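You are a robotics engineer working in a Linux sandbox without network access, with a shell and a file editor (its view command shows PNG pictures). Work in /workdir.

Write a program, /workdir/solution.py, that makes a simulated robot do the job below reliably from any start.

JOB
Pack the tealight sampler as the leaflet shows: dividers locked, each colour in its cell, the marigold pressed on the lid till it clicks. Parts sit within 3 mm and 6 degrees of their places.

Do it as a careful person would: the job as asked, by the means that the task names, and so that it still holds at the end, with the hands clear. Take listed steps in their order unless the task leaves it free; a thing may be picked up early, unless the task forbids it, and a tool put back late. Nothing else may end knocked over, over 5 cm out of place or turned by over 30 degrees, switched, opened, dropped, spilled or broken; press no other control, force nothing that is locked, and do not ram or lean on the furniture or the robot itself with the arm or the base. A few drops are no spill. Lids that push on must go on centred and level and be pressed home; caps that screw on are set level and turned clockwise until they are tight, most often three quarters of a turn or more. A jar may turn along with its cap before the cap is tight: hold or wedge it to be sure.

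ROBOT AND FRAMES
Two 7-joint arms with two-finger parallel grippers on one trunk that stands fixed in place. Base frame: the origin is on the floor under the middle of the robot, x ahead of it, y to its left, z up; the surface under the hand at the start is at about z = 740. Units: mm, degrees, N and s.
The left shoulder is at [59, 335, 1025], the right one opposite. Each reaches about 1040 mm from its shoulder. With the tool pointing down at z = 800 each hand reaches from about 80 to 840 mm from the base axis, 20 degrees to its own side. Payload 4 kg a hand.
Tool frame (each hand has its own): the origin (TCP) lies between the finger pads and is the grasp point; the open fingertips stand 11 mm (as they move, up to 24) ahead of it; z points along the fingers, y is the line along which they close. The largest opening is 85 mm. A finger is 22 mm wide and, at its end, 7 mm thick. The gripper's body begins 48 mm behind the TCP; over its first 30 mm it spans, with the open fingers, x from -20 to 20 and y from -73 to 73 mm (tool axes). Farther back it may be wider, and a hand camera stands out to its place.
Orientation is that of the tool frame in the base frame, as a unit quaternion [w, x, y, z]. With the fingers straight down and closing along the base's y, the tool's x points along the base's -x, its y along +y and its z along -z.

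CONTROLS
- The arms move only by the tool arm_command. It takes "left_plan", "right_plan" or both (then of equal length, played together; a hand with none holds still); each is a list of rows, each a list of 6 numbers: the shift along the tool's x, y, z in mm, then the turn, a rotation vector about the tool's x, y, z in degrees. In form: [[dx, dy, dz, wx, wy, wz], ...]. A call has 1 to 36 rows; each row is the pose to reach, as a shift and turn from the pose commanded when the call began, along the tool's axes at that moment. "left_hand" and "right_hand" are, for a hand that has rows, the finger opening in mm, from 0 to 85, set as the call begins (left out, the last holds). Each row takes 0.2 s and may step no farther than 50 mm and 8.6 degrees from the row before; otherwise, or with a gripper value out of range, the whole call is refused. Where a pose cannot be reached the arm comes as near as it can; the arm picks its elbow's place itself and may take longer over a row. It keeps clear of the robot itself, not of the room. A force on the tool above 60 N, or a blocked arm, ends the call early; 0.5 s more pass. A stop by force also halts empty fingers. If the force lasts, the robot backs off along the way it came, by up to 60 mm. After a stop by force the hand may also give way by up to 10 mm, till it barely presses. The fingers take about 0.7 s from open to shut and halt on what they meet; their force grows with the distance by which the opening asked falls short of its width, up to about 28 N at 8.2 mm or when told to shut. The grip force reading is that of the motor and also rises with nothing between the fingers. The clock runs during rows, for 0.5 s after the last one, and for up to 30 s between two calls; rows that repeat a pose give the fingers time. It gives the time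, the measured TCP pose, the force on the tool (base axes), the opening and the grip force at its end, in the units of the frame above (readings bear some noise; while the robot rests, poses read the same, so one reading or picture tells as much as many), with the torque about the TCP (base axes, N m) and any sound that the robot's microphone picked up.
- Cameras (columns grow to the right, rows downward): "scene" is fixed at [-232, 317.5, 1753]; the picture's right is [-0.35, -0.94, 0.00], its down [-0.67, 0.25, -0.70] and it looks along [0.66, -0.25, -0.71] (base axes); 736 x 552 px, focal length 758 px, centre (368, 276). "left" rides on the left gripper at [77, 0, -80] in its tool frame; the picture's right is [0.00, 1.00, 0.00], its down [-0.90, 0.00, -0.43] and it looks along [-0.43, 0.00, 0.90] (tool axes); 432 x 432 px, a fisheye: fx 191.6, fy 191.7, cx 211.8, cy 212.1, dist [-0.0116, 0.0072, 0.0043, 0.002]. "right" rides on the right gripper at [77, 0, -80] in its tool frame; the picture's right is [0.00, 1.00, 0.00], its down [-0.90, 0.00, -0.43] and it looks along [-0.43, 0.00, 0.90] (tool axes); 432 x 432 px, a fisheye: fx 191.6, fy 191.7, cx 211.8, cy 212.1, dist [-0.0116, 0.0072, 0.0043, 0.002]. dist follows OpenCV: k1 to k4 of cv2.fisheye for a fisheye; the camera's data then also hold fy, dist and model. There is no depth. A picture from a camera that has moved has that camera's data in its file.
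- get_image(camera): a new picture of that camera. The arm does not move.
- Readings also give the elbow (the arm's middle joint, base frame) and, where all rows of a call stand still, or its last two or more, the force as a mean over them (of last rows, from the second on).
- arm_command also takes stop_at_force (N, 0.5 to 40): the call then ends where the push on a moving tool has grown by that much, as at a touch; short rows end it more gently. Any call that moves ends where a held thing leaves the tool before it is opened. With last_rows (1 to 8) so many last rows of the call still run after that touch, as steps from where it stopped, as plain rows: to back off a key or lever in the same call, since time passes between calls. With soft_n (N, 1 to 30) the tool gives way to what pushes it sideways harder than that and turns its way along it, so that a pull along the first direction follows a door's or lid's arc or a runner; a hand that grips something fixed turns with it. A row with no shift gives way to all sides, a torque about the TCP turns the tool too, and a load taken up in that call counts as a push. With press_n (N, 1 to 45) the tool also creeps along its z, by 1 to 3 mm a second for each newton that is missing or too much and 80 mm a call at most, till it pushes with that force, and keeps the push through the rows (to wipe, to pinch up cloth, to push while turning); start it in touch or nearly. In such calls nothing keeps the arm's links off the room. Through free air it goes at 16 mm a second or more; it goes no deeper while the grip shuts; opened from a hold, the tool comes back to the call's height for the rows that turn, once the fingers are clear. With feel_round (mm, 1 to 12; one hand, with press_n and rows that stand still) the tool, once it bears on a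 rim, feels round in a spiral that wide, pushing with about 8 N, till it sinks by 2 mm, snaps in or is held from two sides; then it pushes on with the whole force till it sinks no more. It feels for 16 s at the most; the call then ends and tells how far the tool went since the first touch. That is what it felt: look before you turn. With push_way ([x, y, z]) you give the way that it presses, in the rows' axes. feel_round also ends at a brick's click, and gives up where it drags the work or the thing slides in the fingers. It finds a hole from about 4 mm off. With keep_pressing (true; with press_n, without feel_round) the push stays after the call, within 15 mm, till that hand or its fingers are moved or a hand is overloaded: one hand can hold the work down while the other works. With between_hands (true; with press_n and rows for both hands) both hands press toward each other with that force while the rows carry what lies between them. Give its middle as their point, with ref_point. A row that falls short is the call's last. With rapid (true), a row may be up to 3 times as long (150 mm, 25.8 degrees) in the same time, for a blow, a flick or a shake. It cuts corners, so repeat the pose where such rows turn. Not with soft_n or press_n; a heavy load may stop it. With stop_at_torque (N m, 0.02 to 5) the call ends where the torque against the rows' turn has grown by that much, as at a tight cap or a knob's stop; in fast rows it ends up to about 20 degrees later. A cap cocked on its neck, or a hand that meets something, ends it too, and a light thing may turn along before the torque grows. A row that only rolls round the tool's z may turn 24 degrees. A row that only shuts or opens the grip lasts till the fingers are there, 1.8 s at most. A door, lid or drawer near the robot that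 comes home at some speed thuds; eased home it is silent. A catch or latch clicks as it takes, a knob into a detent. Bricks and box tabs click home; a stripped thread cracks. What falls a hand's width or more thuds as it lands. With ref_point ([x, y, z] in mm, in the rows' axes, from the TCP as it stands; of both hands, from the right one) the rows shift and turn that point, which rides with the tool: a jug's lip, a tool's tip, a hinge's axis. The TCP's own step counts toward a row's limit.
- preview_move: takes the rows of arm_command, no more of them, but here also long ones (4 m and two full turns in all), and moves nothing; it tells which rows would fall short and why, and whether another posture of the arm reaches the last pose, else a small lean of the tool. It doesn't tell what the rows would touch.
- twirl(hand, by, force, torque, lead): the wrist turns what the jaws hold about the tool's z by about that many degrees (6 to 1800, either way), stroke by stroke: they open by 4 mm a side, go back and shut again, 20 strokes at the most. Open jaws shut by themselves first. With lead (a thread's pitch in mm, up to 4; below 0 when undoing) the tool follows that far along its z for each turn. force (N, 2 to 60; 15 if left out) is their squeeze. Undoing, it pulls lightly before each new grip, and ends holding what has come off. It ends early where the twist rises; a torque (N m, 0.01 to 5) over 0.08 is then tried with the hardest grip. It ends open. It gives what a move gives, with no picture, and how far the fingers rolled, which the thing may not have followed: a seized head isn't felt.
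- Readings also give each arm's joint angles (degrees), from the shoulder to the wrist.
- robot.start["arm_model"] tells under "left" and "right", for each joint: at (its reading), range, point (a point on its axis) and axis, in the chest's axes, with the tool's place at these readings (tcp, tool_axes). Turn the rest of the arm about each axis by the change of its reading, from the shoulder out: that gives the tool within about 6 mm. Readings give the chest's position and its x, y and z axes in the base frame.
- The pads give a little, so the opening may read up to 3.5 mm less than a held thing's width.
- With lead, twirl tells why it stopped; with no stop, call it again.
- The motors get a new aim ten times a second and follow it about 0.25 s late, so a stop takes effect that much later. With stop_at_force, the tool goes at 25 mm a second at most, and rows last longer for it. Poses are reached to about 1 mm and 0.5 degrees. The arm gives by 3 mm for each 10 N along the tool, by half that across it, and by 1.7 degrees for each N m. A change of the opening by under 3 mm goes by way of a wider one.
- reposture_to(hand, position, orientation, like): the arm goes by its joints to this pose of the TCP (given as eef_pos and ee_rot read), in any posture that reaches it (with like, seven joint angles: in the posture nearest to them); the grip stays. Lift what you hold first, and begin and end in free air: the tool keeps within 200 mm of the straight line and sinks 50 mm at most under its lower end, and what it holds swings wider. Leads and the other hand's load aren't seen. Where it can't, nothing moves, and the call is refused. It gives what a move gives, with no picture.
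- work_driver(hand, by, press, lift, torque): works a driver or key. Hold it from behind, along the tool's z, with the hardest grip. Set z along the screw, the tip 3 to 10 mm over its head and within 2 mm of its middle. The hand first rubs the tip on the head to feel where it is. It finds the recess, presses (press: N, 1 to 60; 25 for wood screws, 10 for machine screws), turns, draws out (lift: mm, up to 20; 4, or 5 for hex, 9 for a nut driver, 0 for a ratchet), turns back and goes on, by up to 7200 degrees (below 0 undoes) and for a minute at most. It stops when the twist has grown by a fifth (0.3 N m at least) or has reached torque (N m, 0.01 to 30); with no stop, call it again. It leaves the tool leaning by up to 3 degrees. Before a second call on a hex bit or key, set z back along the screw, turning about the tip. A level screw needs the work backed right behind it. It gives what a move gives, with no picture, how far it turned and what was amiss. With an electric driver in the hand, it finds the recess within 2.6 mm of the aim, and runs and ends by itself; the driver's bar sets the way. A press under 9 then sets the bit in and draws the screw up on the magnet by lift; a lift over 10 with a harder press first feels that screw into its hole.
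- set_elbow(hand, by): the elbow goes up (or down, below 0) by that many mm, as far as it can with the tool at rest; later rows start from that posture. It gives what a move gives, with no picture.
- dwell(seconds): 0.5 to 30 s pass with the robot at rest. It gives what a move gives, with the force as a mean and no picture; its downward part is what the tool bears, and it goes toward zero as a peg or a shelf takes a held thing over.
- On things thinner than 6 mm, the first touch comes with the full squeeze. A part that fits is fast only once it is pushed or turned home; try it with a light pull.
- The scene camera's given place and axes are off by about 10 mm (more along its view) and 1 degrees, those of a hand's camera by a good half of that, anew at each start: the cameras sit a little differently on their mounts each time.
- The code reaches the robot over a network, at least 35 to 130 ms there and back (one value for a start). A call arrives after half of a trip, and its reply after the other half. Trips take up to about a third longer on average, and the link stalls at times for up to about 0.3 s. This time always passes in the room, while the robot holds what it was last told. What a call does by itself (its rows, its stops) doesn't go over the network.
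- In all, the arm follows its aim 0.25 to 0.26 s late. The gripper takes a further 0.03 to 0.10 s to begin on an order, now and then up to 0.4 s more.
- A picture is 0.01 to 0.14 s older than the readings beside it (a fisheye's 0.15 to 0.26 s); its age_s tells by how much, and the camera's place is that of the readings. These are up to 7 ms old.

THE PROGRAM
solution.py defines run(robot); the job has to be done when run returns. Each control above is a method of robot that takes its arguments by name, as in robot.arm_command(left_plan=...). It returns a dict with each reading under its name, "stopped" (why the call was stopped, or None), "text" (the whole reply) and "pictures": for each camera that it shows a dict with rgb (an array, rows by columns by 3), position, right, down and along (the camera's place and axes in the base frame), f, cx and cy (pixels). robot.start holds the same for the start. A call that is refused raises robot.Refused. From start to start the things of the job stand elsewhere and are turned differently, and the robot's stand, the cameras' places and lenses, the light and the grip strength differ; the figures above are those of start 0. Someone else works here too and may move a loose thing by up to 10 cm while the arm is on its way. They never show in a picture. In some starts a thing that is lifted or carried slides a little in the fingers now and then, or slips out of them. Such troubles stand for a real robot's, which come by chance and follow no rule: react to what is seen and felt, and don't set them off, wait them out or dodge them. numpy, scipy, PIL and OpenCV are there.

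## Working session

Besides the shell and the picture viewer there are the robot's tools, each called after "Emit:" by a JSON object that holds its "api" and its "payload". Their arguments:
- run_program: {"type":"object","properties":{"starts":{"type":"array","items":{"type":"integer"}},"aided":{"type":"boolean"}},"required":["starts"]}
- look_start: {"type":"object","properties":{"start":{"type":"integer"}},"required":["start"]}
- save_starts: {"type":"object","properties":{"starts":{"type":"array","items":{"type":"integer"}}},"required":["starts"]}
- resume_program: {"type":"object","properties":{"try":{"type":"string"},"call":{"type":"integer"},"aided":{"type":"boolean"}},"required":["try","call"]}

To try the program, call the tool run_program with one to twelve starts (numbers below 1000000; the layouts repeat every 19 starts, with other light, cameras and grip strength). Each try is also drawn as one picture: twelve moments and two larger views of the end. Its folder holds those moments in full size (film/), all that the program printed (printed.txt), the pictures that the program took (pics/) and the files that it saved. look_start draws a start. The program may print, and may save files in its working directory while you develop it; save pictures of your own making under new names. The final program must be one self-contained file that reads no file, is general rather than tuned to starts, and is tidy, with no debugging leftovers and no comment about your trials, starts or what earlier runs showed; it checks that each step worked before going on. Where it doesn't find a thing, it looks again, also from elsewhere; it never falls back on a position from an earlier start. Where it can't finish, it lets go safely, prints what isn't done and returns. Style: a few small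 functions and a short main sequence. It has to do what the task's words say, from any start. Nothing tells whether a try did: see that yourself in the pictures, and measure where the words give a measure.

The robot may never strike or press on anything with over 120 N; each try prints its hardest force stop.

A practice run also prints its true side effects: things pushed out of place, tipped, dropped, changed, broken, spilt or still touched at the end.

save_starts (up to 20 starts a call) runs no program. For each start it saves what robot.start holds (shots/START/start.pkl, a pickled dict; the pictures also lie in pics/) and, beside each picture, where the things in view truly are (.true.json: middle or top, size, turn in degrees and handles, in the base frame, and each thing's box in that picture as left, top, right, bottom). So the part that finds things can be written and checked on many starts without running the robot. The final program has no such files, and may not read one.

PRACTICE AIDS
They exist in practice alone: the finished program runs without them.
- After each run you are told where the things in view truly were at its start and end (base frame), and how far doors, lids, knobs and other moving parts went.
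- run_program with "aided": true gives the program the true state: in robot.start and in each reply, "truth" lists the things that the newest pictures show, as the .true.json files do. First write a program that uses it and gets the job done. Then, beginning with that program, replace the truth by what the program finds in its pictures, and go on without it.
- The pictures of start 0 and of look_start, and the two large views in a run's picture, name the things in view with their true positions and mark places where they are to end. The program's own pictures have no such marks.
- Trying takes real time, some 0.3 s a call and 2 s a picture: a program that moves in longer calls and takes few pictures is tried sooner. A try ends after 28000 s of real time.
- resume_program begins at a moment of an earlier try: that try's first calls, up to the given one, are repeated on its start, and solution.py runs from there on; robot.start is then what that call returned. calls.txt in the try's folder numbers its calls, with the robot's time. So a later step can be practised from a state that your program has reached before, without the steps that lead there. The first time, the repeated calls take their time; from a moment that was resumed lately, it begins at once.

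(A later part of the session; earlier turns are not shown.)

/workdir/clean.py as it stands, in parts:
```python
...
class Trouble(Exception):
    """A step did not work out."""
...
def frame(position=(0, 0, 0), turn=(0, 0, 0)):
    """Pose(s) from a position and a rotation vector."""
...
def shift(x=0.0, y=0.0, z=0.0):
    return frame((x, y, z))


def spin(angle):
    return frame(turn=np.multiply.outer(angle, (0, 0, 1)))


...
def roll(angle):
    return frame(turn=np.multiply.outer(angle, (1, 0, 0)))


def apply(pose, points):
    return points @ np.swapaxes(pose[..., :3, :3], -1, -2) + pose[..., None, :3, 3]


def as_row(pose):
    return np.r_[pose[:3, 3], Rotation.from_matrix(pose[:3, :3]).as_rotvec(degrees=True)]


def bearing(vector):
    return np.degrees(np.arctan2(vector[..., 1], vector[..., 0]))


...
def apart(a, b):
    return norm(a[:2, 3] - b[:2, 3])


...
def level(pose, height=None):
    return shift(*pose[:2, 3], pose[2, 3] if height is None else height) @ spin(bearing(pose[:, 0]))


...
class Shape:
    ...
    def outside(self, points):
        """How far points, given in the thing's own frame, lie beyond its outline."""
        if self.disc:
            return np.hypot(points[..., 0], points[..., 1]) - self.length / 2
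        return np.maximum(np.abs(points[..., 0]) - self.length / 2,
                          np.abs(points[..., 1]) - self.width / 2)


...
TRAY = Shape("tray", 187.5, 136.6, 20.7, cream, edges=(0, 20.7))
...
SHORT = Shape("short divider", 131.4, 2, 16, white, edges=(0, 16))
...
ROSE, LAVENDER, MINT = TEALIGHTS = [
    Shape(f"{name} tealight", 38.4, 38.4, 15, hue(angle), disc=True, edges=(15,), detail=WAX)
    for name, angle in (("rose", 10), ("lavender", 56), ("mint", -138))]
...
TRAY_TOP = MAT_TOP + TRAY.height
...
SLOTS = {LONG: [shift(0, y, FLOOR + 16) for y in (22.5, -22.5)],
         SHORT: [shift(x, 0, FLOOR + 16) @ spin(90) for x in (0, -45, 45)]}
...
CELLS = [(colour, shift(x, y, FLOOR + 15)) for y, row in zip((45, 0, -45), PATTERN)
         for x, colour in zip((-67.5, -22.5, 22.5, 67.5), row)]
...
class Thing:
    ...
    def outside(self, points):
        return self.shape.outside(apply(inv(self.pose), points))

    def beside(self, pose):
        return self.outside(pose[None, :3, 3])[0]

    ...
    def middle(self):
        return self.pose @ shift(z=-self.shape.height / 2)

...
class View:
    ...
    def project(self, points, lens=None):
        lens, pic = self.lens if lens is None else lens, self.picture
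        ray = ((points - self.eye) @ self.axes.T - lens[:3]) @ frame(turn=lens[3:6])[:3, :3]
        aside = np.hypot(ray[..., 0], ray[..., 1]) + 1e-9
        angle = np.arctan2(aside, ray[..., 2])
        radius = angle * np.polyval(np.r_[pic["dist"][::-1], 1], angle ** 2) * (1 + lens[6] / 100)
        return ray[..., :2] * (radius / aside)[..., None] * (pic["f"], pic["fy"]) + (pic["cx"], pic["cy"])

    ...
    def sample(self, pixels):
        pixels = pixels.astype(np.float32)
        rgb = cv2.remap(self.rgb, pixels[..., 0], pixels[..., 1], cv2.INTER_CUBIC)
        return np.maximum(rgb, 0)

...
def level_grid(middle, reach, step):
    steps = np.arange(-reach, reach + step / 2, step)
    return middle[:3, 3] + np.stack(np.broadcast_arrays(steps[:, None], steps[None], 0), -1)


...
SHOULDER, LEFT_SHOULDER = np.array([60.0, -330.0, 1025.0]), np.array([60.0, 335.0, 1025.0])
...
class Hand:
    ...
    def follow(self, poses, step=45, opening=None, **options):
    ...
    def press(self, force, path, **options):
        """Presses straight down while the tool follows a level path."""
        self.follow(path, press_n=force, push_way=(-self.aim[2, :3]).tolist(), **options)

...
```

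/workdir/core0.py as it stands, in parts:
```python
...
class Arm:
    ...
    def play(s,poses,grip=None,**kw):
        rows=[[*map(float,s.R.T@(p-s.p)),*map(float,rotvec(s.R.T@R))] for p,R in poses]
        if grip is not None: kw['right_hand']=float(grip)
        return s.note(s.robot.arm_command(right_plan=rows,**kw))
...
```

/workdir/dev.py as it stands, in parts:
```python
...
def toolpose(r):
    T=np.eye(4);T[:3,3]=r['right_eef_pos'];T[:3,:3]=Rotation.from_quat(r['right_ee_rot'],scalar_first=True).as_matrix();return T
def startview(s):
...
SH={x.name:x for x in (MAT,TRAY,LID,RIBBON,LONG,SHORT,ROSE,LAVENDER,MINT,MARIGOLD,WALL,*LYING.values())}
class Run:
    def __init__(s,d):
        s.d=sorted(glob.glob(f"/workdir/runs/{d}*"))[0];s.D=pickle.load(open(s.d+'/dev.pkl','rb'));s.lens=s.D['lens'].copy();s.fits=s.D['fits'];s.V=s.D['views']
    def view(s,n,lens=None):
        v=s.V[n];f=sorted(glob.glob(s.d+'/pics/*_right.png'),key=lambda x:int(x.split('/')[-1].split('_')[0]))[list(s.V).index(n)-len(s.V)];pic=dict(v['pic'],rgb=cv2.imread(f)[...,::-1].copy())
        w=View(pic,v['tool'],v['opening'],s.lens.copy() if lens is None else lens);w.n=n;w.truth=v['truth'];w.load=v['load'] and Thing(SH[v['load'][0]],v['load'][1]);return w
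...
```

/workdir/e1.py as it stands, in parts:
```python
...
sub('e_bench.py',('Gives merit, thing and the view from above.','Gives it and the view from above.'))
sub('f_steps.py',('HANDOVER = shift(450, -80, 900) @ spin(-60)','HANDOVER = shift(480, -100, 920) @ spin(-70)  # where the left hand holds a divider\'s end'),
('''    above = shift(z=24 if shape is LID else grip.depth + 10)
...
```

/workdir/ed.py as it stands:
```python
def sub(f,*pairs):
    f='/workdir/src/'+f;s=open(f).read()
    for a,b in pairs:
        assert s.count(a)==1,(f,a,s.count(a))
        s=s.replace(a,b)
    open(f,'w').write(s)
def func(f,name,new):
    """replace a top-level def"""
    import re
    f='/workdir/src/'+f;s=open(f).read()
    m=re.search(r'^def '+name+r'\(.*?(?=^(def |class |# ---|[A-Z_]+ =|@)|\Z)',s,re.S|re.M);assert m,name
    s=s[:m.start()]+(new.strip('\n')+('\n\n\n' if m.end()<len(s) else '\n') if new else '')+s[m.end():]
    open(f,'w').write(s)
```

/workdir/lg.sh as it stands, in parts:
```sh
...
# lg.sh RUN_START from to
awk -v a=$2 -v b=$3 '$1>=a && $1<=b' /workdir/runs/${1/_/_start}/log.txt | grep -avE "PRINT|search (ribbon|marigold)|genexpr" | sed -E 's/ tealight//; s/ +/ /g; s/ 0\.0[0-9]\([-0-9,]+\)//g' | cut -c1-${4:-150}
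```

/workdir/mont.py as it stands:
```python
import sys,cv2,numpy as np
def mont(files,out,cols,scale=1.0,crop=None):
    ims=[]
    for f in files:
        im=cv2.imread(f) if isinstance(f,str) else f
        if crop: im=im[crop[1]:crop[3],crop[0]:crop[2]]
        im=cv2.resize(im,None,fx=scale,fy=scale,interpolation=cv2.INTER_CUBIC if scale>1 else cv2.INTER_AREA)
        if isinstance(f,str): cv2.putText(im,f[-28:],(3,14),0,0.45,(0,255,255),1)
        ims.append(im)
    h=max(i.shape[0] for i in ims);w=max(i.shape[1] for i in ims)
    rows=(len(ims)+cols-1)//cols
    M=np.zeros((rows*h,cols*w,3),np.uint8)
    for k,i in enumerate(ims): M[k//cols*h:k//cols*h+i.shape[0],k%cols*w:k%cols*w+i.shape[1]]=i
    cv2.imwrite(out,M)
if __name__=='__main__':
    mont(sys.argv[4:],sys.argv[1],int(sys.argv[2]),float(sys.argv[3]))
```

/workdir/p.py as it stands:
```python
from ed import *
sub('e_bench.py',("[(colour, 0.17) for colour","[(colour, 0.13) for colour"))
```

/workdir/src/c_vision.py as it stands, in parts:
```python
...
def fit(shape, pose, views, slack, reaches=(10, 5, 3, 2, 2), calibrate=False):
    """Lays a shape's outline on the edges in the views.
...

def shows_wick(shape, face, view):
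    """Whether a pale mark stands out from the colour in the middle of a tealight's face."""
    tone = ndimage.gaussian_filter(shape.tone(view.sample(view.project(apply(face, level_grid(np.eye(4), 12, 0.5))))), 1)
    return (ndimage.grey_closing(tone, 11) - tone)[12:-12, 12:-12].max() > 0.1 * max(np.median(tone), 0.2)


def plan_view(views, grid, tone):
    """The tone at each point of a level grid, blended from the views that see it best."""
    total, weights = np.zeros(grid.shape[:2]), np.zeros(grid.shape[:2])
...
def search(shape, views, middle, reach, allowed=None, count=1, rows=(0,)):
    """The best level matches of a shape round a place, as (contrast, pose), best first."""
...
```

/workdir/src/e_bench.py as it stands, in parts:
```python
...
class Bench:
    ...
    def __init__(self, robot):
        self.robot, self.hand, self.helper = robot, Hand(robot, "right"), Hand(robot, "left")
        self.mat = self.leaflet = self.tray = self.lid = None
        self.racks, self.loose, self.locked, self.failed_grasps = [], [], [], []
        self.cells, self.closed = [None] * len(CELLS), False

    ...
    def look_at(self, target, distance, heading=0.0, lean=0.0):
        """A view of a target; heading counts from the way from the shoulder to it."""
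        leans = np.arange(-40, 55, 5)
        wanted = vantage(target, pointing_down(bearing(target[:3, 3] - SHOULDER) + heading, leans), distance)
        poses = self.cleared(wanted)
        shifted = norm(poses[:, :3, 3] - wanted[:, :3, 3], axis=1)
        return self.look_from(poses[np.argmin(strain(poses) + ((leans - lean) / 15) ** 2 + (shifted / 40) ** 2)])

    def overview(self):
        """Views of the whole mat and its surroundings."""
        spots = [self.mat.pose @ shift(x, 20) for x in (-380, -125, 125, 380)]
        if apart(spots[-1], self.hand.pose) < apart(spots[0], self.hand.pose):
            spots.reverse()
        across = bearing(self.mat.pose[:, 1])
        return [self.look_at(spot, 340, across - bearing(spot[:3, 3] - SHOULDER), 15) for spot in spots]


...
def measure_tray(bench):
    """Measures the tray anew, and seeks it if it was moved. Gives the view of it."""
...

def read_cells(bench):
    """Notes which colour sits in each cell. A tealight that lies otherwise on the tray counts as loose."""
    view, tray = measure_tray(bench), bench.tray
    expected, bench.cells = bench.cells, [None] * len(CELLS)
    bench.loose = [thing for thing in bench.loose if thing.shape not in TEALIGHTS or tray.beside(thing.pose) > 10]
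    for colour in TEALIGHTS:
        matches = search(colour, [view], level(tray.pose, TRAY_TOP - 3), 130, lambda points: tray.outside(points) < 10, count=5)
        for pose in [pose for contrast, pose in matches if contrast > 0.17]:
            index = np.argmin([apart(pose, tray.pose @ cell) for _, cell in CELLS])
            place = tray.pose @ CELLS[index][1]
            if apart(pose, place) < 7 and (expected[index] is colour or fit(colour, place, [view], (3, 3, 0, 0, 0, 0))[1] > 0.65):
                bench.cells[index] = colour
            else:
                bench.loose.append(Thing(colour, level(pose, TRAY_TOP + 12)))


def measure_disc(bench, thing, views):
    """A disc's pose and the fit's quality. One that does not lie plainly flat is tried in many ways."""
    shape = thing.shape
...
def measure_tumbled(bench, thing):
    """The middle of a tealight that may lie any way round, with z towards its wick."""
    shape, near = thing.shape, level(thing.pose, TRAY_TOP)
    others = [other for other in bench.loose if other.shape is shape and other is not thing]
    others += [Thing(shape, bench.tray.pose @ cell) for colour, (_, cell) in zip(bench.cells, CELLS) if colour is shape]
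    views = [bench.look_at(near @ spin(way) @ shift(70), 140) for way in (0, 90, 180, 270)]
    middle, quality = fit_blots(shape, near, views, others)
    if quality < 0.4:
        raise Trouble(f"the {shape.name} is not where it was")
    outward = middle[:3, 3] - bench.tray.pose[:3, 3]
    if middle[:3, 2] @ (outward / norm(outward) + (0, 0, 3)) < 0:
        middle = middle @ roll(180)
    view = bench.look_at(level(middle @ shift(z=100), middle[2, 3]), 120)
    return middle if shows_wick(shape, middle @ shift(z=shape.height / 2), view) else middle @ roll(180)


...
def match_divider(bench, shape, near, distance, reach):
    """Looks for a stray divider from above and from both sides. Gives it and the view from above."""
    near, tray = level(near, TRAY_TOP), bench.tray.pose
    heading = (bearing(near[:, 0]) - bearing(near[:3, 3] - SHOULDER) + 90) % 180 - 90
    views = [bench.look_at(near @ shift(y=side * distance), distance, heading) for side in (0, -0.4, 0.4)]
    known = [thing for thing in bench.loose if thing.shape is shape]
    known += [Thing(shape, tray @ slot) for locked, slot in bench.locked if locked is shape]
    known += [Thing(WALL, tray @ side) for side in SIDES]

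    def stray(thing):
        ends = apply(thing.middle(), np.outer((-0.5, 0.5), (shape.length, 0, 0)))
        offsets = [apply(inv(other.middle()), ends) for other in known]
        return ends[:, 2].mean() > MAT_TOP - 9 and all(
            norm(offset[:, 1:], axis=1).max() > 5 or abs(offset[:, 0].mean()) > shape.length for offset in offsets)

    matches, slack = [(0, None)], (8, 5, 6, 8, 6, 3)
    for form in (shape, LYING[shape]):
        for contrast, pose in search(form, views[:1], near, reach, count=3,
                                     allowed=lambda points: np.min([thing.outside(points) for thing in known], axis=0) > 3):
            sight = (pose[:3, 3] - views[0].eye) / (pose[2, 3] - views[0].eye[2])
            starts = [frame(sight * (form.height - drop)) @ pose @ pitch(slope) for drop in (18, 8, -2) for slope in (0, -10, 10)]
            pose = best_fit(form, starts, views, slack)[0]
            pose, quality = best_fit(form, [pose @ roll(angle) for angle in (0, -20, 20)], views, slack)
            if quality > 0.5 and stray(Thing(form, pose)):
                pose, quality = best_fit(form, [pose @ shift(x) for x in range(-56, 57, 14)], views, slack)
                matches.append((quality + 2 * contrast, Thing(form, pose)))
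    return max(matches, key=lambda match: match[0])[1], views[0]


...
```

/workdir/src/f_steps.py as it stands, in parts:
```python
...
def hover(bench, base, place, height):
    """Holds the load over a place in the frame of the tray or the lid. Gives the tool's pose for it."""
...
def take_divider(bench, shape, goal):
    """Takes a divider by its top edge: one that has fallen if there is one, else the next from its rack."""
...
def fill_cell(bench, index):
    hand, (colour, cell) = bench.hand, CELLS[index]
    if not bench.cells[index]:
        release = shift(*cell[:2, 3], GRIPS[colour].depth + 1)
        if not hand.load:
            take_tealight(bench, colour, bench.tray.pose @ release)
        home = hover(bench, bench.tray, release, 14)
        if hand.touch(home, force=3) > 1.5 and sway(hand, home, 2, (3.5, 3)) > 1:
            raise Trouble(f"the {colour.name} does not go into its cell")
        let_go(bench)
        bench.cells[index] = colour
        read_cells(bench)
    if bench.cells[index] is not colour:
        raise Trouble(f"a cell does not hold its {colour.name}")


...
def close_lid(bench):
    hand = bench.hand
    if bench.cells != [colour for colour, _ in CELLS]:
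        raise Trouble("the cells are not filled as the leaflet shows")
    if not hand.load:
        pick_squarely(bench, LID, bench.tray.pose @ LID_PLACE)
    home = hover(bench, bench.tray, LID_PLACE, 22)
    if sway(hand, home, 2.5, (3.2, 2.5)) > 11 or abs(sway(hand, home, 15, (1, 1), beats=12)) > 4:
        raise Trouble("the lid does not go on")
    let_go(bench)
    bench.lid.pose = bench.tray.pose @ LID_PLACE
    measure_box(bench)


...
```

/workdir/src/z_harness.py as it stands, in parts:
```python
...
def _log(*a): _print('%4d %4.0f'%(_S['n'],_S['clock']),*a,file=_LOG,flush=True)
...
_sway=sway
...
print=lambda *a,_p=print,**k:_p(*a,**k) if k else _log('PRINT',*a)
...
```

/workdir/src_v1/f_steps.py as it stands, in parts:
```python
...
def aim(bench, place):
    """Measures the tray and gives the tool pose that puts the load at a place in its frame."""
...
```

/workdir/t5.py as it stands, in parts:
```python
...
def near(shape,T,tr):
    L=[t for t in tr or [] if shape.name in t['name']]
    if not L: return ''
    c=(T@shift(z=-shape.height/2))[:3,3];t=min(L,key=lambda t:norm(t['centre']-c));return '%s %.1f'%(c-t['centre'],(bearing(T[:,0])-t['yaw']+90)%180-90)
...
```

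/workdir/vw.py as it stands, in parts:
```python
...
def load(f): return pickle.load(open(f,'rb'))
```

View /workdir/m.png

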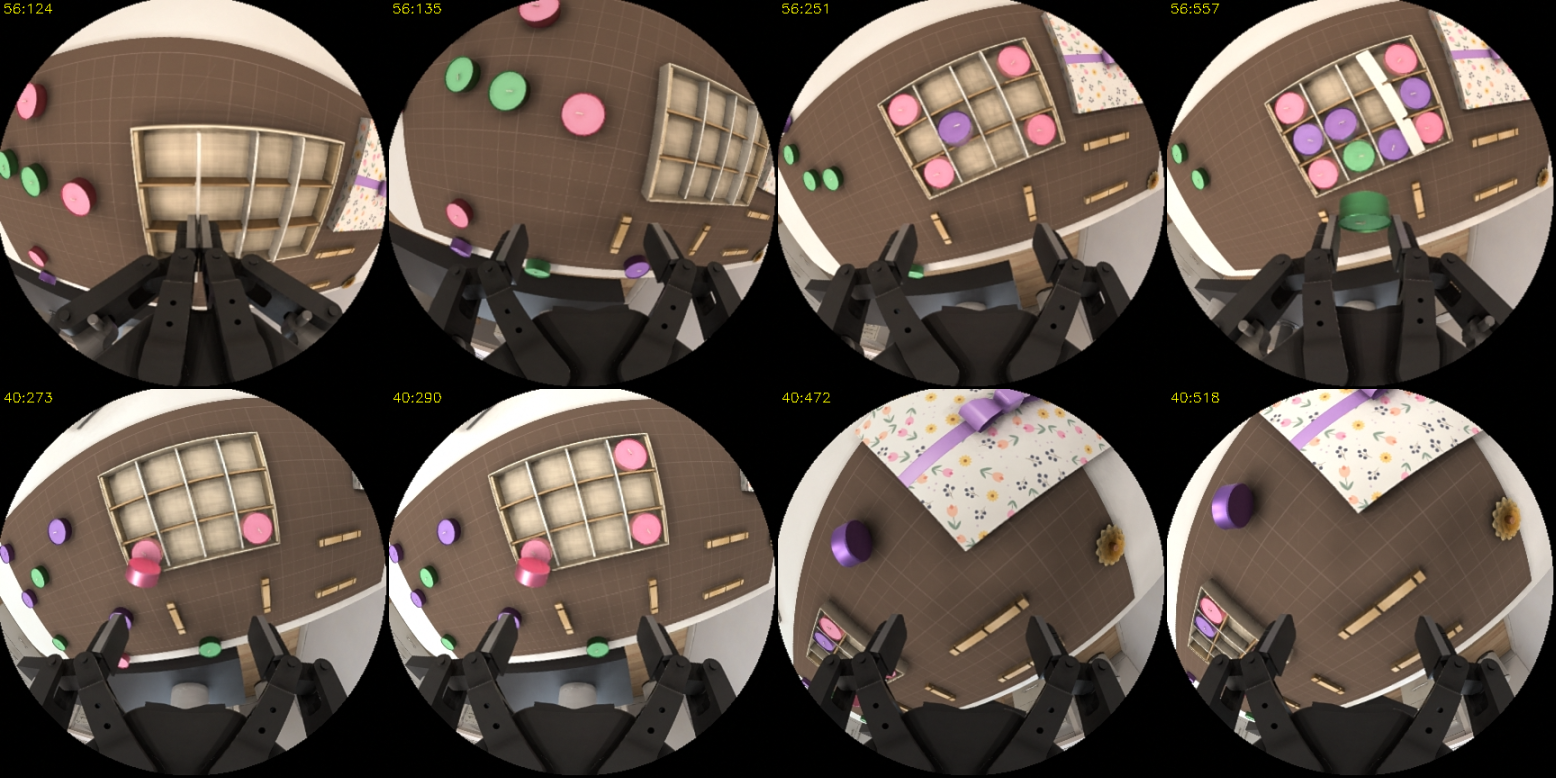

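```bash
cd /workdir; cat > t26.py <<'E'
from dev import *
import re
for d in sorted(glob.glob('runs/0[23]*_start*')):
    try: L=open(d+'/log.txt',errors='ignore').read();D=pickle.load(open(d+'/dev.pkl','rb'))
    except Exception: continue
    if 'calls' not in D: continue
    for m in re.finditer(r'^ *(\d+) +\d+ TROUBLE the (.*) left the fingers',L,re.M):
        n=int(m[1]);C={c[0]:c for c in D['calls']}
        k=max([i for i in C if i<n and C[i][2].get('right_hand')==0] or [n])
        tr=[f['out'] for f in D['fits'] if f['shape']=='tray' and f['views'][0]<n]
        if not tr or 'right_eef_pos' not in C[k][3]: continue
        p=np.array(C[n][3]['right_eef_pos']);p0=np.array(C[k][3]['right_eef_pos'])
        print(d[5:].replace('start',''),m[2][:8],'from pick %.0f'%norm((p-p0)[:2]),'up %.0f'%(p-p0)[2],'t %.1f'%(C[n][3]['clock']-C[k][3]['clock']),'outside tray %.0f'%Thing(TRAY,tr[-1]).beside(frame(p)),'pick outside %.0f'%Thing(TRAY,tr[-1]).beside(frame(p0)))
E
python3 t26.py | sort -k2,2 | cut -c1-100
cat > t27.py <<'E'
from dev import *
def score(shape,face,view,s=1):
    rgb=view.sample(view.project(apply(face, level_grid(np.eye(4), 12, 0.5))))
    tone = ndimage.gaussian_filter(shape.tone(rgb), s)
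    l=ndimage.gaussian_filter(np.log(rgb[...,1 if shape is not MINT else 0]+20),s)
    return (ndimage.grey_closing(tone, 11) - tone)[12:-12, 12:-12].max()/max(np.median(tone), 0.2),(l-ndimage.grey_opening(l,11))[12:-12, 12:-12].max(),rgb
ims=[];res=[]
for d in sorted(glob.glob('runs/030_start*')):
    R=Run(d.split('/')[1]);trays=[f for f in R.fits if f['shape']=='tray']
    for f in R.fits:
        if f['who']!='blots': continue
        n=min(k for k in R.V if k>f['views'][-1]);v=R.view(n);M=f['out'];T=[t['out'] for t in trays if t['views'][0]<n][-1]
        o=M[:3,3]-T[:3,3]
        if M[:3,2]@(o/norm(o)+(0,0,3))<0: M=M@roll(180)
        a,b,rgb=score(SH[f['shape']],M@shift(z=7.5),v);a2,b2,_=score(SH[f['shape']],M@shift(z=7.5),v,2)
        s=v.eye-M[:3,3];res.append((a,b,a2,b2,d[-2:],n,np.degrees(np.arccos(s@M[:3,2]/norm(s))),rgb))
res.sort(key=lambda r:r[0])
for a,b,a2,b2,s,n,ang,rgb in res[:40]:
    im=cv2.resize(rgb[...,::-1].clip(0,255).astype(np.uint8),None,fx=3.4,fy=3.4);cv2.putText(im,f'{s}:{n} {ang:.0f}',(2,12),0,.45,(0,255,255),1);cv2.putText(im,f'{a:.2f} {b:.2f}',(2,140),0,.45,(0,255,255),1);cv2.putText(im,f'{a2:.2f} {b2:.2f}',(2,158),0,.45,(0,255,255),1);ims.append(im)
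mont(ims,'m.png',10,1)
E
python3 t27.py
```

```text
024_17 lavender from pick 169 up 49 t 3.5 outside tray 45 pick outside 214
030_56 lavender from pick 87 up 48 t 3.1 outside tray 41 pick outside 128
028_50 lid from pick 224 up 56 t 4.2 outside tray 166 pick outside 366
029_52 lid from pick 98 up 35 t 3.3 outside tray -62 pick outside 4
029_56 lid from pick 166 up 48 t 4.2 outside tray -28 pick outside 137
024_7 long div from pick 1 up 46 t 2.5 outside tray 42 pick outside 42
026_30 long div from pick 2 up 19 t 1.4 outside tray 120 pick outside 119
028_47 long div from pick 143 up 46 t 3.3 outside tray -40 pick outside 103
028_50 long div from pick 1 up 18 t 1.4 outside tray 48 pick outside 49
030_53 long div from pick 1 up 19 t 1.4 outside tray 82 pick outside 81
024_17 mint tea from pick 273 up 46 t 4.4 outside tray 44 pick outside 317
028_49 mint tea from pick 278 up 49 t 4.7 outside tray -60 pick outside 156
028_50 mint tea from pick 308 up 49 t 4.6 outside tray -61 pick outside 227
029_40 mint tea from pick 229 up 44 t 4.0 outside tray 90 pick outside 268
022_3 rose tea from pick 737 up 204 t 12.9 outside tray 324 pick outside 276
028_47 rose tea from pick 71 up 57 t 3.8 outside tray 266 pick outside 317
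028_49 rose tea from pick 283 up 56 t 4.6 outside tray -2 pick outside 124
029_56 rose tea from pick 189 up 57 t 3.9 outside tray 152 pick outside 334
030_53 rose tea from pick 0 up 18 t 1.4 outside tray -23 pick outside -22
030_56 rose tea from pick 229 up 49 t 3.8 outside tray -68 pick outside 120
024_18 short di from pick 0 up 19 t 1.3 outside tray 118 pick outside 118
024_9 short di from pick 1 up 17 t 1.2 outside tray 121 pick outside 122
026_28 short di from pick 0 up 18 t 1.2 outside tray 79 pick outside 80
027_29 short di from pick 0 up 17 t 1.1 outside tray 71 pick outside 71
028_47 short di from pick 212 up 45 t 4.0 outside tray -65 pick outside 75
029_51 short di from pick 123 up 47 t 4.4 outside tray 2 pick outside 89
030_40 short di from pick 111 up 43 t 3.4 outside tray 44 pick outside 124
030_53 short di from pick 26 up 46 t 3.3 outside tray 88 pick outside 103
```

View /workdir/m.png

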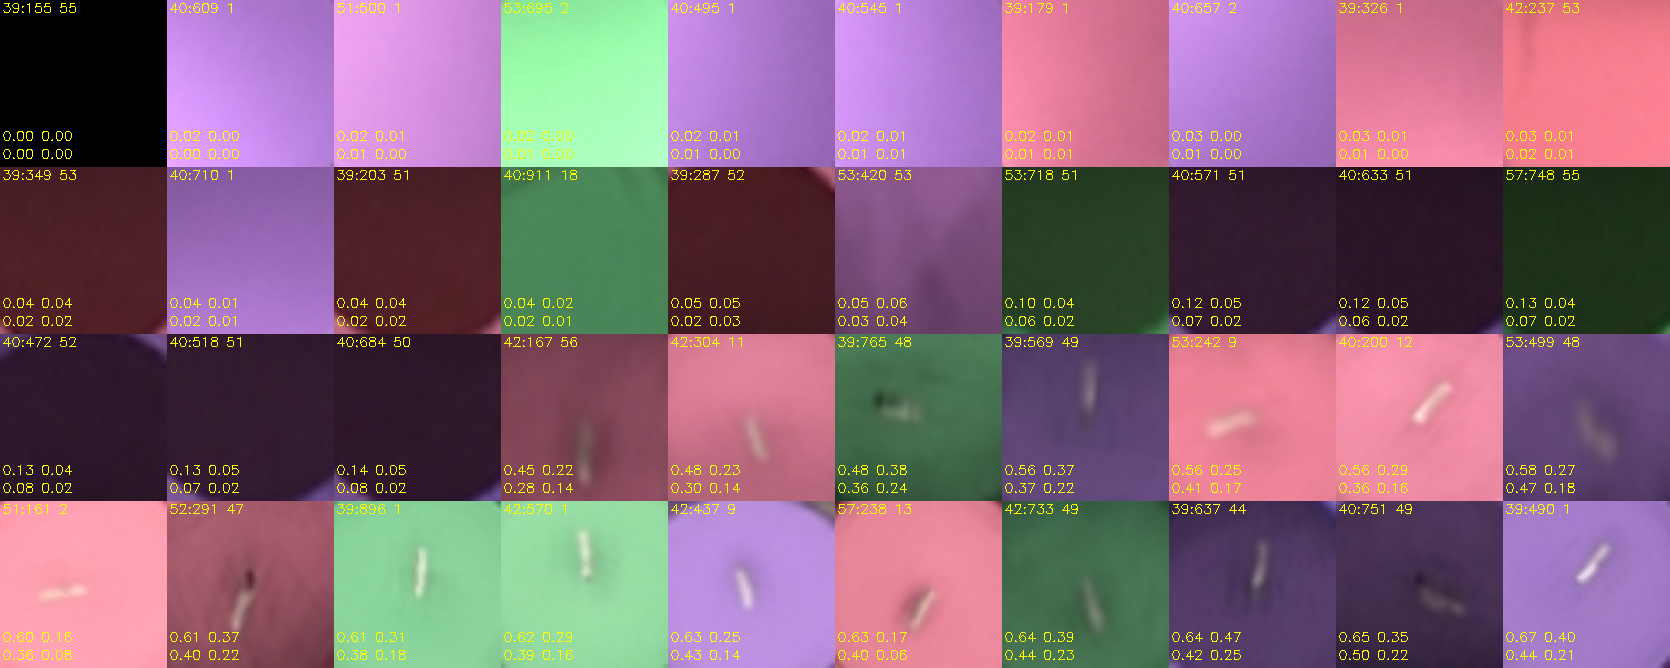

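```bash
cd /workdir; python3 - <<'E'
from ed import *
func('c_vision.py','shows_wick','''
def shows_wick(shape, face, view):
    """Whether a pale mark stands out from the colour and the grain in the middle of a tealight's face."""
    rgb = view.sample(view.project(apply(face, level_grid(np.eye(4), 12, 0.5))))
    tone = ndimage.gaussian_filter(shape.tone(rgb), 1)
    mark = (ndimage.grey_closing(tone, 11) - tone)[12:-12, 12:-12].max() / max(np.median(tone), 0.2)
    return mark > 0.06 + 6 / (10 + rgb.mean())
''')
func('e_bench.py','read_cells','''
def read_cells(bench):
    """Notes which cells hold their colour. A tealight that lies otherwise on the tray counts as loose."""
    view, tray = measure_tray(bench), bench.tray
    bench.filled = set()
    bench.loose = [thing for thing in bench.loose if thing.shape not in TEALIGHTS or tray.beside(thing.pose) > 10]
    for colour in TEALIGHTS:
        matches = search(colour, [view], level(tray.pose, TRAY_TOP - 3), 130, lambda points: tray.outside(points) < 10, count=5)
        for pose in [pose for contrast, pose in matches if contrast > 0.17]:
            index = np.argmin([apart(pose, tray.pose @ cell) for _, cell in CELLS])
            place = tray.pose @ CELLS[index][1]
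            if CELLS[index][0] is colour and apart(pose, place) < 7 and (
                    index in bench.served or fit(colour, place, [view], (3, 3, 0, 0, 0, 0))[1] > 0.75):
                bench.filled.add(index)
            else:
                bench.loose.append(Thing(colour, level(pose, TRAY_TOP + 12)))
    bench.served |= bench.filled
''')
sub('e_bench.py',
("self.cells, self.closed = [None] * len(CELLS), False","self.served, self.filled, self.closed = set(), set(), False"),
("for colour, (_, cell) in zip(bench.cells, CELLS) if colour is shape]","for index, (colour, cell) in enumerate(CELLS)\n               if colour is shape and index in bench.filled]"),
("""    def overview(self):""",'''    def look_aside(self, target, distance, offset):
        """A view of a target from an offset along its y axis, with the hand turned so that it stays in the picture."""
        heading = (bearing(target[:, 1]) - bearing(target[:3, 3] - SHOULDER)) % 180 - 90
        return self.look_at(level(target @ shift(y=offset), target[2, 3]), distance, heading)

    def overview(self):'''),
("""    heading = (bearing(near[:, 0]) - bearing(near[:3, 3] - SHOULDER) + 90) % 180 - 90
    views = [bench.look_at(near @ shift(y=side * distance), distance, heading) for side in (0, -0.4, 0.4)]""",
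"""    views = [bench.look_aside(near, distance, side * distance) for side in (0, -0.4, 0.4)]"""),
("bench.look_at(level(middle @ shift(z=100), middle[2, 3]), 120)","bench.look_aside(middle @ roll(90), 120, 100)"),
)
sub('f_steps.py',
("    if not bench.cells[index]:","    if index not in bench.filled:"),
("        bench.cells[index] = colour\n","        bench.served.add(index)\n"),
("    if bench.cells[index] is not colour:","    if index not in bench.filled:"),
("    if bench.cells != [colour for colour, _ in CELLS]:","    if len(bench.filled) < len(CELLS):"))
E
cat > x9.py <<'E'
def sw1(hand,home,force,reach,beats,yaw=1,periods=(6,2.5,3.7),anchor=None):
    beat = np.arange(beats)[:, None]
    waves = np.interp(beat, (0, 2, beats - 3, beats - 1), (0, 1, 1, 0)) * np.sin(np.pi * beat / periods)
    at=shift(z=hand.aim[2,3]-home[2,3])@home
    spot = shift(*at[:3, 3]) @ spin(bearing(home[:, 1]) + 90)
    hand.press(force, spot @ frame(waves * (*reach, 0), waves * (0, 0, yaw)) @ inv(spot) @ at)
    return hand.pose[2, 3] - home[2, 3]
def v0(hand,home): return _sway(hand,home,2.5,(3.2,1.3))
def stage1(hand,home):
    for _ in range(3):
        left=sw1(hand,home,2.5,(3.2,0),13)
        if left<13: break
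    return left
def v1(hand,home):
    left=stage1(hand,home)
    for _ in range(3):
        if left<2 or left>13: break
        left=sw1(hand,home,2.5,(0,3),17,periods=(6,8,2.7))
    return left
def v2(hand,home):
    left=stage1(hand,home)
    for off in (0,1.3,-1.3,2.6,-2.6,3.9,-3.9):
        if left<2 or left>13: break
        goal=home@shift(y=off)
        if off: hand.follow([shift(z=10.5)@goal]*2,step=5)
        hand.follow([goal],step=1.5,stop_at_force=3);left=hand.pose[2,3]-home[2,3]
    return left
def v3(hand,home):
    left=stage1(hand,home)
    for _ in range(3):
        if left<2 or left>13: break
        left=sw1(hand,home,1.5,(0,3),17,yaw=0,periods=(6,4,2.7))
    return left
_T=[(v,s,e) for e in ((0,0),(1.5,2),(-1.5,-2),(0,3),(0,-3)) for s in (1,2) for v in (v0,v1,v2,v3)][:32]
def trials(bench):
    hand=bench.hand
    while _T:
        if not hand.load: take_divider(bench,SHORT,bench.tray.pose@SLOTS[SHORT][1])
        v,s,e=_T.pop(0);home=hover(bench,bench.tray,SLOTS[SHORT][s]@shift(*e),23 if v is not v0 else 27);t0=_S['clock'];T0=bench.tray.pose
        left=v(hand,home);t1=_S['clock'];measure_tray(bench);d=as_row(inv(T0)@bench.tray.pose)
        _log('TRIAL',v.__name__,s,e[0],e[1],'%.1f %.1f %.1f %.1f %.1f'%(left,t1-t0,d[0],d[1],d[5]))
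_p2=persist
def persist(step,bench,*a):
    if step is lock_divider and a[1] is SLOTS[SHORT][1]:
        _p2(trials,bench);raise Trouble('end of experiment')
    _p2(step,bench,*a)
E
./build.sh x9.py
```

```text
1431 clean.py
```

Emit:
{"api": "run_program", "payload": {"starts": [57,40,52,56,46,39], "aided": true}}

```text
start 57: the program ran to its end; ended at 734 s after 363 calls; force stops 0; side effects: none; picture: runs/031_start57/film.png
truly, at the start (base frame, mm): sampler tray middle [710.0, -68.0, 758.0], turned -45.0 degrees; long divider middle [590.0, -188.0, 760.0], turned -45.0 degrees; long divider middle [618.0, -160.0, 760.0], turned -45.0 degrees; short divider middle [737.0, -286.0, 760.0], turned 45.0 degrees; short divider middle [767.0, -315.0, 760.0], turned 45.0 degrees; short divider middle [796.0, -345.0, 760.0], turned 45.0 degrees; rose tealight middle [410.0, -4.0, 756.0], turned -66.0 degrees; lavender tealight middle [535.0, -48.0, 756.0], turned -146.0 degrees; mint tealight middle [467.0, 140.0, 756.0], turned 38.0 degrees; rose tealight middle [563.0, 48.0, 756.0], turned 8.0 degrees; lavender tealight middle [315.0, -2.0, 754.0], turned -95.0 degrees; mint tealight middle [411.0, -102.0, 754.0], turned -122.0 degrees; mint tealight middle [551.0, 156.0, 756.0], turned -67.0 degrees; lavender tealight middle [608.0, 224.0, 754.0], turned 94.0 degrees; rose tealight middle [528.0, 278.0, 756.0], turned 44.0 degrees; mint tealight middle [659.0, 113.0, 756.0], turned 149.0 degrees
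truly, at the end (base frame, mm): sampler tray middle [697.0, -104.0, 758.0], turned -41.0 degrees; long divider middle [712.0, -87.0, 759.0], turned -41.0 degrees; long divider middle [682.0, -120.0, 759.0], turned -41.0 degrees; short divider middle [697.0, -104.0, 759.0], turned 49.0 degrees; short divider middle [631.0, 14.0, 756.0], turned 40.0 degrees; short divider middle [796.0, -345.0, 760.0], turned 45.0 degrees; rose tealight middle [410.0, -4.0, 756.0], turned -66.0 degrees; lavender tealight middle [535.0, -48.0, 756.0], turned -146.0 degrees; mint tealight middle [467.0, 140.0, 756.0], turned 38.0 degrees; rose tealight middle [563.0, 48.0, 756.0], turned 8.0 degrees; lavender tealight middle [314.0, -4.0, 754.0], turned -96.0 degrees; mint tealight middle [410.0, -103.0, 753.0], turned -123.0 degrees; mint tealight middle [551.0, 156.0, 756.0], turned -67.0 degrees; lavender tealight middle [609.0, 225.0, 753.0], turned 94.0 degrees; rose tealight middle [528.0, 278.0, 756.0], turned 44.0 degrees; mint tealight middle [659.0, 113.0, 756.0], turned 149.0 degrees

start 40: the program ran to its end; ended at 1061 s after 498 calls; force stops 0; side effects: none; picture: runs/031_start40/film.png
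truly, at the start (base frame, mm): sampler tray middle [454.0, -450.0, 758.0], turned -90.0 degrees; long divider middle [284.0, -450.0, 760.0], turned -90.0 degrees; long divider middle [324.0, -450.0, 760.0], turned -90.0 degrees; short divider middle [319.0, -623.0, 760.0], turned 0.0 degrees; short divider middle [319.0, -665.0, 760.0], turned 0.0 degrees; short divider middle [319.0, -707.0, 760.0], turned 0.0 degrees; rose tealight middle [577.0, -196.0, 756.0], turned 118.0 degrees; lavender tealight middle [488.0, -261.0, 756.0], turned 69.0 degrees; mint tealight middle [441.0, -166.0, 756.0], turned 102.0 degrees; rose tealight middle [217.0, -344.0, 753.0], turned -141.0 degrees; lavender tealight middle [518.0, -87.0, 756.0], turned -70.0 degrees; mint tealight middle [293.0, -94.0, 756.0], turned 86.0 degrees; mint tealight middle [225.0, -142.0, 756.0], turned -23.0 degrees; lavender tealight middle [325.0, -296.0, 756.0], turned 97.0 degrees; rose tealight middle [326.0, -233.0, 756.0], turned 24.0 degrees; mint tealight middle [232.0, -416.0, 756.0], turned 123.0 degrees
truly, at the end (base frame, mm): sampler tray middle [479.0, -398.0, 758.0], turned -91.0 degrees; long divider middle [502.0, -399.0, 759.0], turned -91.0 degrees; long divider middle [457.0, -397.0, 759.0], turned -91.0 degrees; short divider middle [479.0, -398.0, 759.0], turned -1.0 degrees; short divider middle [479.0, -570.0, 756.0], turned 20.0 degrees; short divider middle [319.0, -707.0, 760.0], turned 0.0 degrees; rose tealight middle [577.0, -196.0, 756.0], turned 118.0 degrees; lavender tealight middle [488.0, -261.0, 756.0], turned 69.0 degrees; mint tealight middle [441.0, -166.0, 756.0], turned 102.0 degrees; rose tealight middle [215.0, -344.0, 753.0], turned -142.0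 degrees; lavender tealight middle [518.0, -87.0, 756.0], turned -70.0 degrees; mint tealight middle [293.0, -94.0, 756.0], turned 86.0 degrees; mint tealight middle [222.0, -142.0, 754.0], turned -21.0 degrees; lavender tealight middle [325.0, -296.0, 756.0], turned 97.0 degrees; rose tealight middle [326.0, -233.0, 756.0], turned 24.0 degrees; mint tealight middle [232.0, -416.0, 756.0], turned 124.0 degrees

start 52: the program ran to its end; ended at 903 s after 420 calls; force stops 0; side effects: none; picture: runs/031_start52/film.png
truly, at the start (base frame, mm): sampler tray middle [466.0, -478.0, 758.0], turned 66.0 degrees; long divider middle [284.0, -450.0, 760.0], turned -90.0 degrees; long divider middle [324.0, -450.0, 760.0], turned -90.0 degrees; short divider middle [319.0, -623.0, 760.0], turned 0.0 degrees; short divider middle [319.0, -665.0, 760.0], turned 0.0 degrees; short divider middle [319.0, -707.0, 760.0], turned 0.0 degrees; rose tealight middle [530.0, -220.0, 756.0], turned -79.0 degrees; lavender tealight middle [591.0, -120.0, 753.0], turned 11.0 degrees; mint tealight middle [590.0, -192.0, 753.0], turned -81.0 degrees; rose tealight middle [529.0, -165.0, 756.0], turned 178.0 degrees; lavender tealight middle [354.0, -191.0, 756.0], turned 142.0 degrees; mint tealight middle [430.0, -238.0, 756.0], turned -75.0 degrees; mint tealight middle [287.0, -83.0, 756.0], turned -177.0 degrees; lavender tealight middle [224.0, -533.0, 755.0], turned -18.0 degrees; rose tealight middle [230.0, -294.0, 756.0], turned -128.0 degrees; mint tealight middle [462.0, -94.0, 756.0], turned -43.0 degrees
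truly, at the end (base frame, mm): sampler tray middle [448.0, -477.0, 758.0], turned 73.0 degrees; long divider middle [470.0, -483.0, 759.0], turned -106.0 degrees; long divider middle [427.0, -470.0, 759.0], turned -106.0 degrees; short divider middle [449.0, -477.0, 759.0], turned -17.0 degrees; short divider middle [518.0, -290.0, 756.0], turned -60.0 degrees; short divider middle [319.0, -707.0, 760.0], turned 0.0 degrees; rose tealight middle [530.0, -220.0, 756.0], turned -79.0 degrees; lavender tealight middle [593.0, -120.0, 753.0], turned 12.0 degrees; mint tealight middle [592.0, -192.0, 753.0], turned -79.0 degrees; rose tealight middle [529.0, -165.0, 756.0], turned 178.0 degrees; lavender tealight middle [354.0, -191.0, 756.0], turned 142.0 degrees; mint tealight middle [430.0, -238.0, 756.0], turned -75.0 degrees; mint tealight middle [287.0, -83.0, 756.0], turned -177.0 degrees; lavender tealight middle [221.0, -533.0, 754.0], turned -16.0 degrees; rose tealight middle [230.0, -294.0, 756.0], turned -128.0 degrees; mint tealight middle [462.0, -94.0, 756.0], turned -43.0 degrees

start 56: the program ran to its end; ended at 783 s after 366 calls; force stops 0; side effects: none; picture: runs/031_start56/film.png
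truly, at the start (base frame, mm): sampler tray middle [490.0, -477.0, 758.0], turned 97.0 degrees; long divider middle [334.0, -450.0, 760.0], turned -90.0 degrees; long divider middle [374.0, -450.0, 760.0], turned -90.0 degrees; short divider middle [369.0, -623.0, 760.0], turned 0.0 degrees; short divider middle [369.0, -665.0, 760.0], turned 0.0 degrees; short divider middle [369.0, -707.0, 760.0], turned 0.0 degrees; rose tealight middle [583.0, -253.0, 756.0], turned 72.0 degrees; lavender tealight middle [626.0, -85.0, 756.0], turned -91.0 degrees; mint tealight middle [580.0, -152.0, 756.0], turned 94.0 degrees; rose tealight middle [480.0, -312.0, 756.0], turned 79.0 degrees; lavender tealight middle [644.0, -157.0, 753.0], turned 125.0 degrees; mint tealight middle [271.0, -284.0, 754.0], turned 67.0 degrees; mint tealight middle [494.0, -241.0, 756.0], turned -100.0 degrees; lavender tealight middle [275.0, -155.0, 756.0], turned 140.0 degrees; rose tealight middle [346.0, -172.0, 756.0], turned 125.0 degrees; mint tealight middle [513.0, -182.0, 756.0], turned -178.0 degrees
truly, at the end (base frame, mm): sampler tray middle [489.0, -495.0, 758.0], turned 96.0 degrees; long divider middle [511.0, -493.0, 759.0], turned -84.0 degrees; long divider middle [466.0, -497.0, 759.0], turned -84.0 degrees; short divider middle [489.0, -495.0, 759.0], turned 6.0 degrees; short divider middle [570.0, -329.0, 756.0], turned -60.0 degrees; short divider middle [369.0, -707.0, 760.0], turned 0.0 degrees; rose tealight middle [583.0, -253.0, 756.0], turned 72.0 degrees; lavender tealight middle [626.0, -85.0, 756.0], turned -91.0 degrees; mint tealight middle [580.0, -152.0, 756.0], turned 94.0 degrees; rose tealight middle [480.0, -312.0, 756.0], turned 79.0 degrees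; lavender tealight middle [646.0, -157.0, 753.0], turned 124.0 degrees; mint tealight middle [269.0, -284.0, 754.0], turned 67.0 degrees; mint tealight middle [494.0, -241.0, 756.0], turned -100.0 degrees; lavender tealight middle [272.0, -155.0, 754.0], turned 142.0 degrees; rose tealight middle [346.0, -172.0, 756.0], turned 125.0 degrees; mint tealight middle [513.0, -182.0, 756.0], turned -177.0 degrees

start 46: the program ran to its end; ended at 367 s after 165 calls; force stops 0; side effects: none; picture: runs/031_start46/film.png
truly, at the start (base frame, mm): sampler tray middle [713.0, 64.0, 758.0], turned 13.0 degrees; long divider middle [582.0, -45.0, 760.0], turned -44.0 degrees; long divider middle [609.0, -16.0, 760.0], turned -44.0 degrees; short divider middle [731.0, -140.0, 760.0], turned 46.0 degrees; short divider middle [761.0, -169.0, 760.0], turned 46.0 degrees; short divider middle [791.0, -198.0, 760.0], turned 46.0 degrees; rose tealight middle [378.0, 285.0, 756.0], turned -152.0 degrees; lavender tealight middle [466.0, 75.0, 756.0], turned 105.0 degrees; mint tealight middle [586.0, 246.0, 756.0], turned -51.0 degrees; rose tealight middle [446.0, 371.0, 756.0], turned -111.0 degrees; lavender tealight middle [512.0, 220.0, 756.0], turned 49.0 degrees; mint tealight middle [599.0, 333.0, 756.0], turned -139.0 degrees; mint tealight middle [655.0, 220.0, 756.0], turned 101.0 degrees; lavender tealight middle [396.0, 105.0, 756.0], turned -101.0 degrees; rose tealight middle [460.0, 253.0, 756.0], turned -170.0 degrees; mint tealight middle [521.0, 112.0, 756.0], turned -37.0 degrees
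truly, at the end (base frame, mm): sampler tray middle [684.0, 97.0, 758.0], turned -8.0 degrees; long divider middle [680.0, 75.0, 759.0], turned -8.0 degrees; long divider middle [687.0, 119.0, 759.0], turned -8.0 degrees; short divider middle [684.0, 97.0, 759.0], turned 81.0 degrees; short divider middle [702.0, -82.0, 756.0], turned 40.0 degrees; short divider middle [791.0, -198.0, 760.0], turned 46.0 degrees; rose tealight middle [378.0, 285.0, 756.0], turned -152.0 degrees; lavender tealight middle [466.0, 75.0, 756.0], turned 105.0 degrees; mint tealight middle [586.0, 246.0, 756.0], turned -51.0 degrees; rose tealight middle [446.0, 371.0, 756.0], turned -111.0 degrees; lavender tealight middle [512.0, 220.0, 756.0], turned 49.0 degrees; mint tealight middle [599.0, 333.0, 756.0], turned -139.0 degrees; mint tealight middle [655.0, 220.0, 756.0], turned 101.0 degrees; lavender tealight middle [396.0, 105.0, 756.0], turned -101.0 degrees; rose tealight middle [460.0, 253.0, 756.0], turned -170.0 degrees; mint tealight middle [521.0, 112.0, 756.0], turned -37.0 degrees

start 39: the program ran to its end; ended at 771 s after 367 calls; force stops 0; side effects: none; picture: runs/031_start39/film.png
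truly, at the start (base frame, mm): sampler tray middle [484.0, -515.0, 758.0], turned 78.0 degrees; long divider middle [284.0, -450.0, 760.0], turned -90.0 degrees; long divider middle [324.0, -450.0, 760.0], turned -90.0 degrees; short divider middle [319.0, -623.0, 760.0], turned 0.0 degrees; short divider middle [319.0, -665.0, 760.0], turned 0.0 degrees; short divider middle [319.0, -707.0, 760.0], turned 0.0 degrees; rose tealight middle [221.0, -421.0, 754.0], turned -142.0 degrees; lavender tealight middle [518.0, -287.0, 756.0], turned -94.0 degrees; mint tealight middle [585.0, -182.0, 755.0], turned -119.0 degrees; rose tealight middle [223.0, -85.0, 755.0], turned 26.0 degrees; lavender tealight middle [346.0, -77.0, 756.0], turned 60.0 degrees; mint tealight middle [585.0, -107.0, 755.0], turned -120.0 degrees; mint tealight middle [299.0, -162.0, 756.0], turned 147.0 degrees; lavender tealight middle [465.0, -64.0, 756.0], turned -21.0 degrees; rose tealight middle [379.0, -306.0, 756.0], turned 1.0 degrees; mint tealight middle [244.0, -579.0, 756.0], turned 154.0 degrees
truly, at the end (base frame, mm): sampler tray middle [473.0, -531.0, 758.0], turned 85.0 degrees; long divider middle [496.0, -532.0, 759.0], turned -95.0 degrees; long divider middle [451.0, -528.0, 759.0], turned -95.0 degrees; short divider middle [473.0, -530.0, 759.0], turned -5.0 degrees; short divider middle [318.0, -771.0, 756.0], turned -20.0 degrees; short divider middle [319.0, -707.0, 760.0], turned 0.0 degrees; rose tealight middle [218.0, -421.0, 753.0], turned -144.0 degrees; lavender tealight middle [518.0, -287.0, 756.0], turned -94.0 degrees; mint tealight middle [588.0, -182.0, 754.0], turned -121.0 degrees; rose tealight middle [221.0, -85.0, 754.0], turned 26.0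 degrees; lavender tealight middle [346.0, -77.0, 756.0], turned 60.0 degrees; mint tealight middle [588.0, -107.0, 754.0], turned -122.0 degrees; mint tealight middle [299.0, -162.0, 756.0], turned 147.0 degrees; lavender tealight middle [465.0, -64.0, 756.0], turned -21.0 degrees; rose tealight middle [379.0, -306.0, 756.0], turned 1.0 degrees; mint tealight middle [244.0, -579.0, 756.0], turned 154.0 degrees
```

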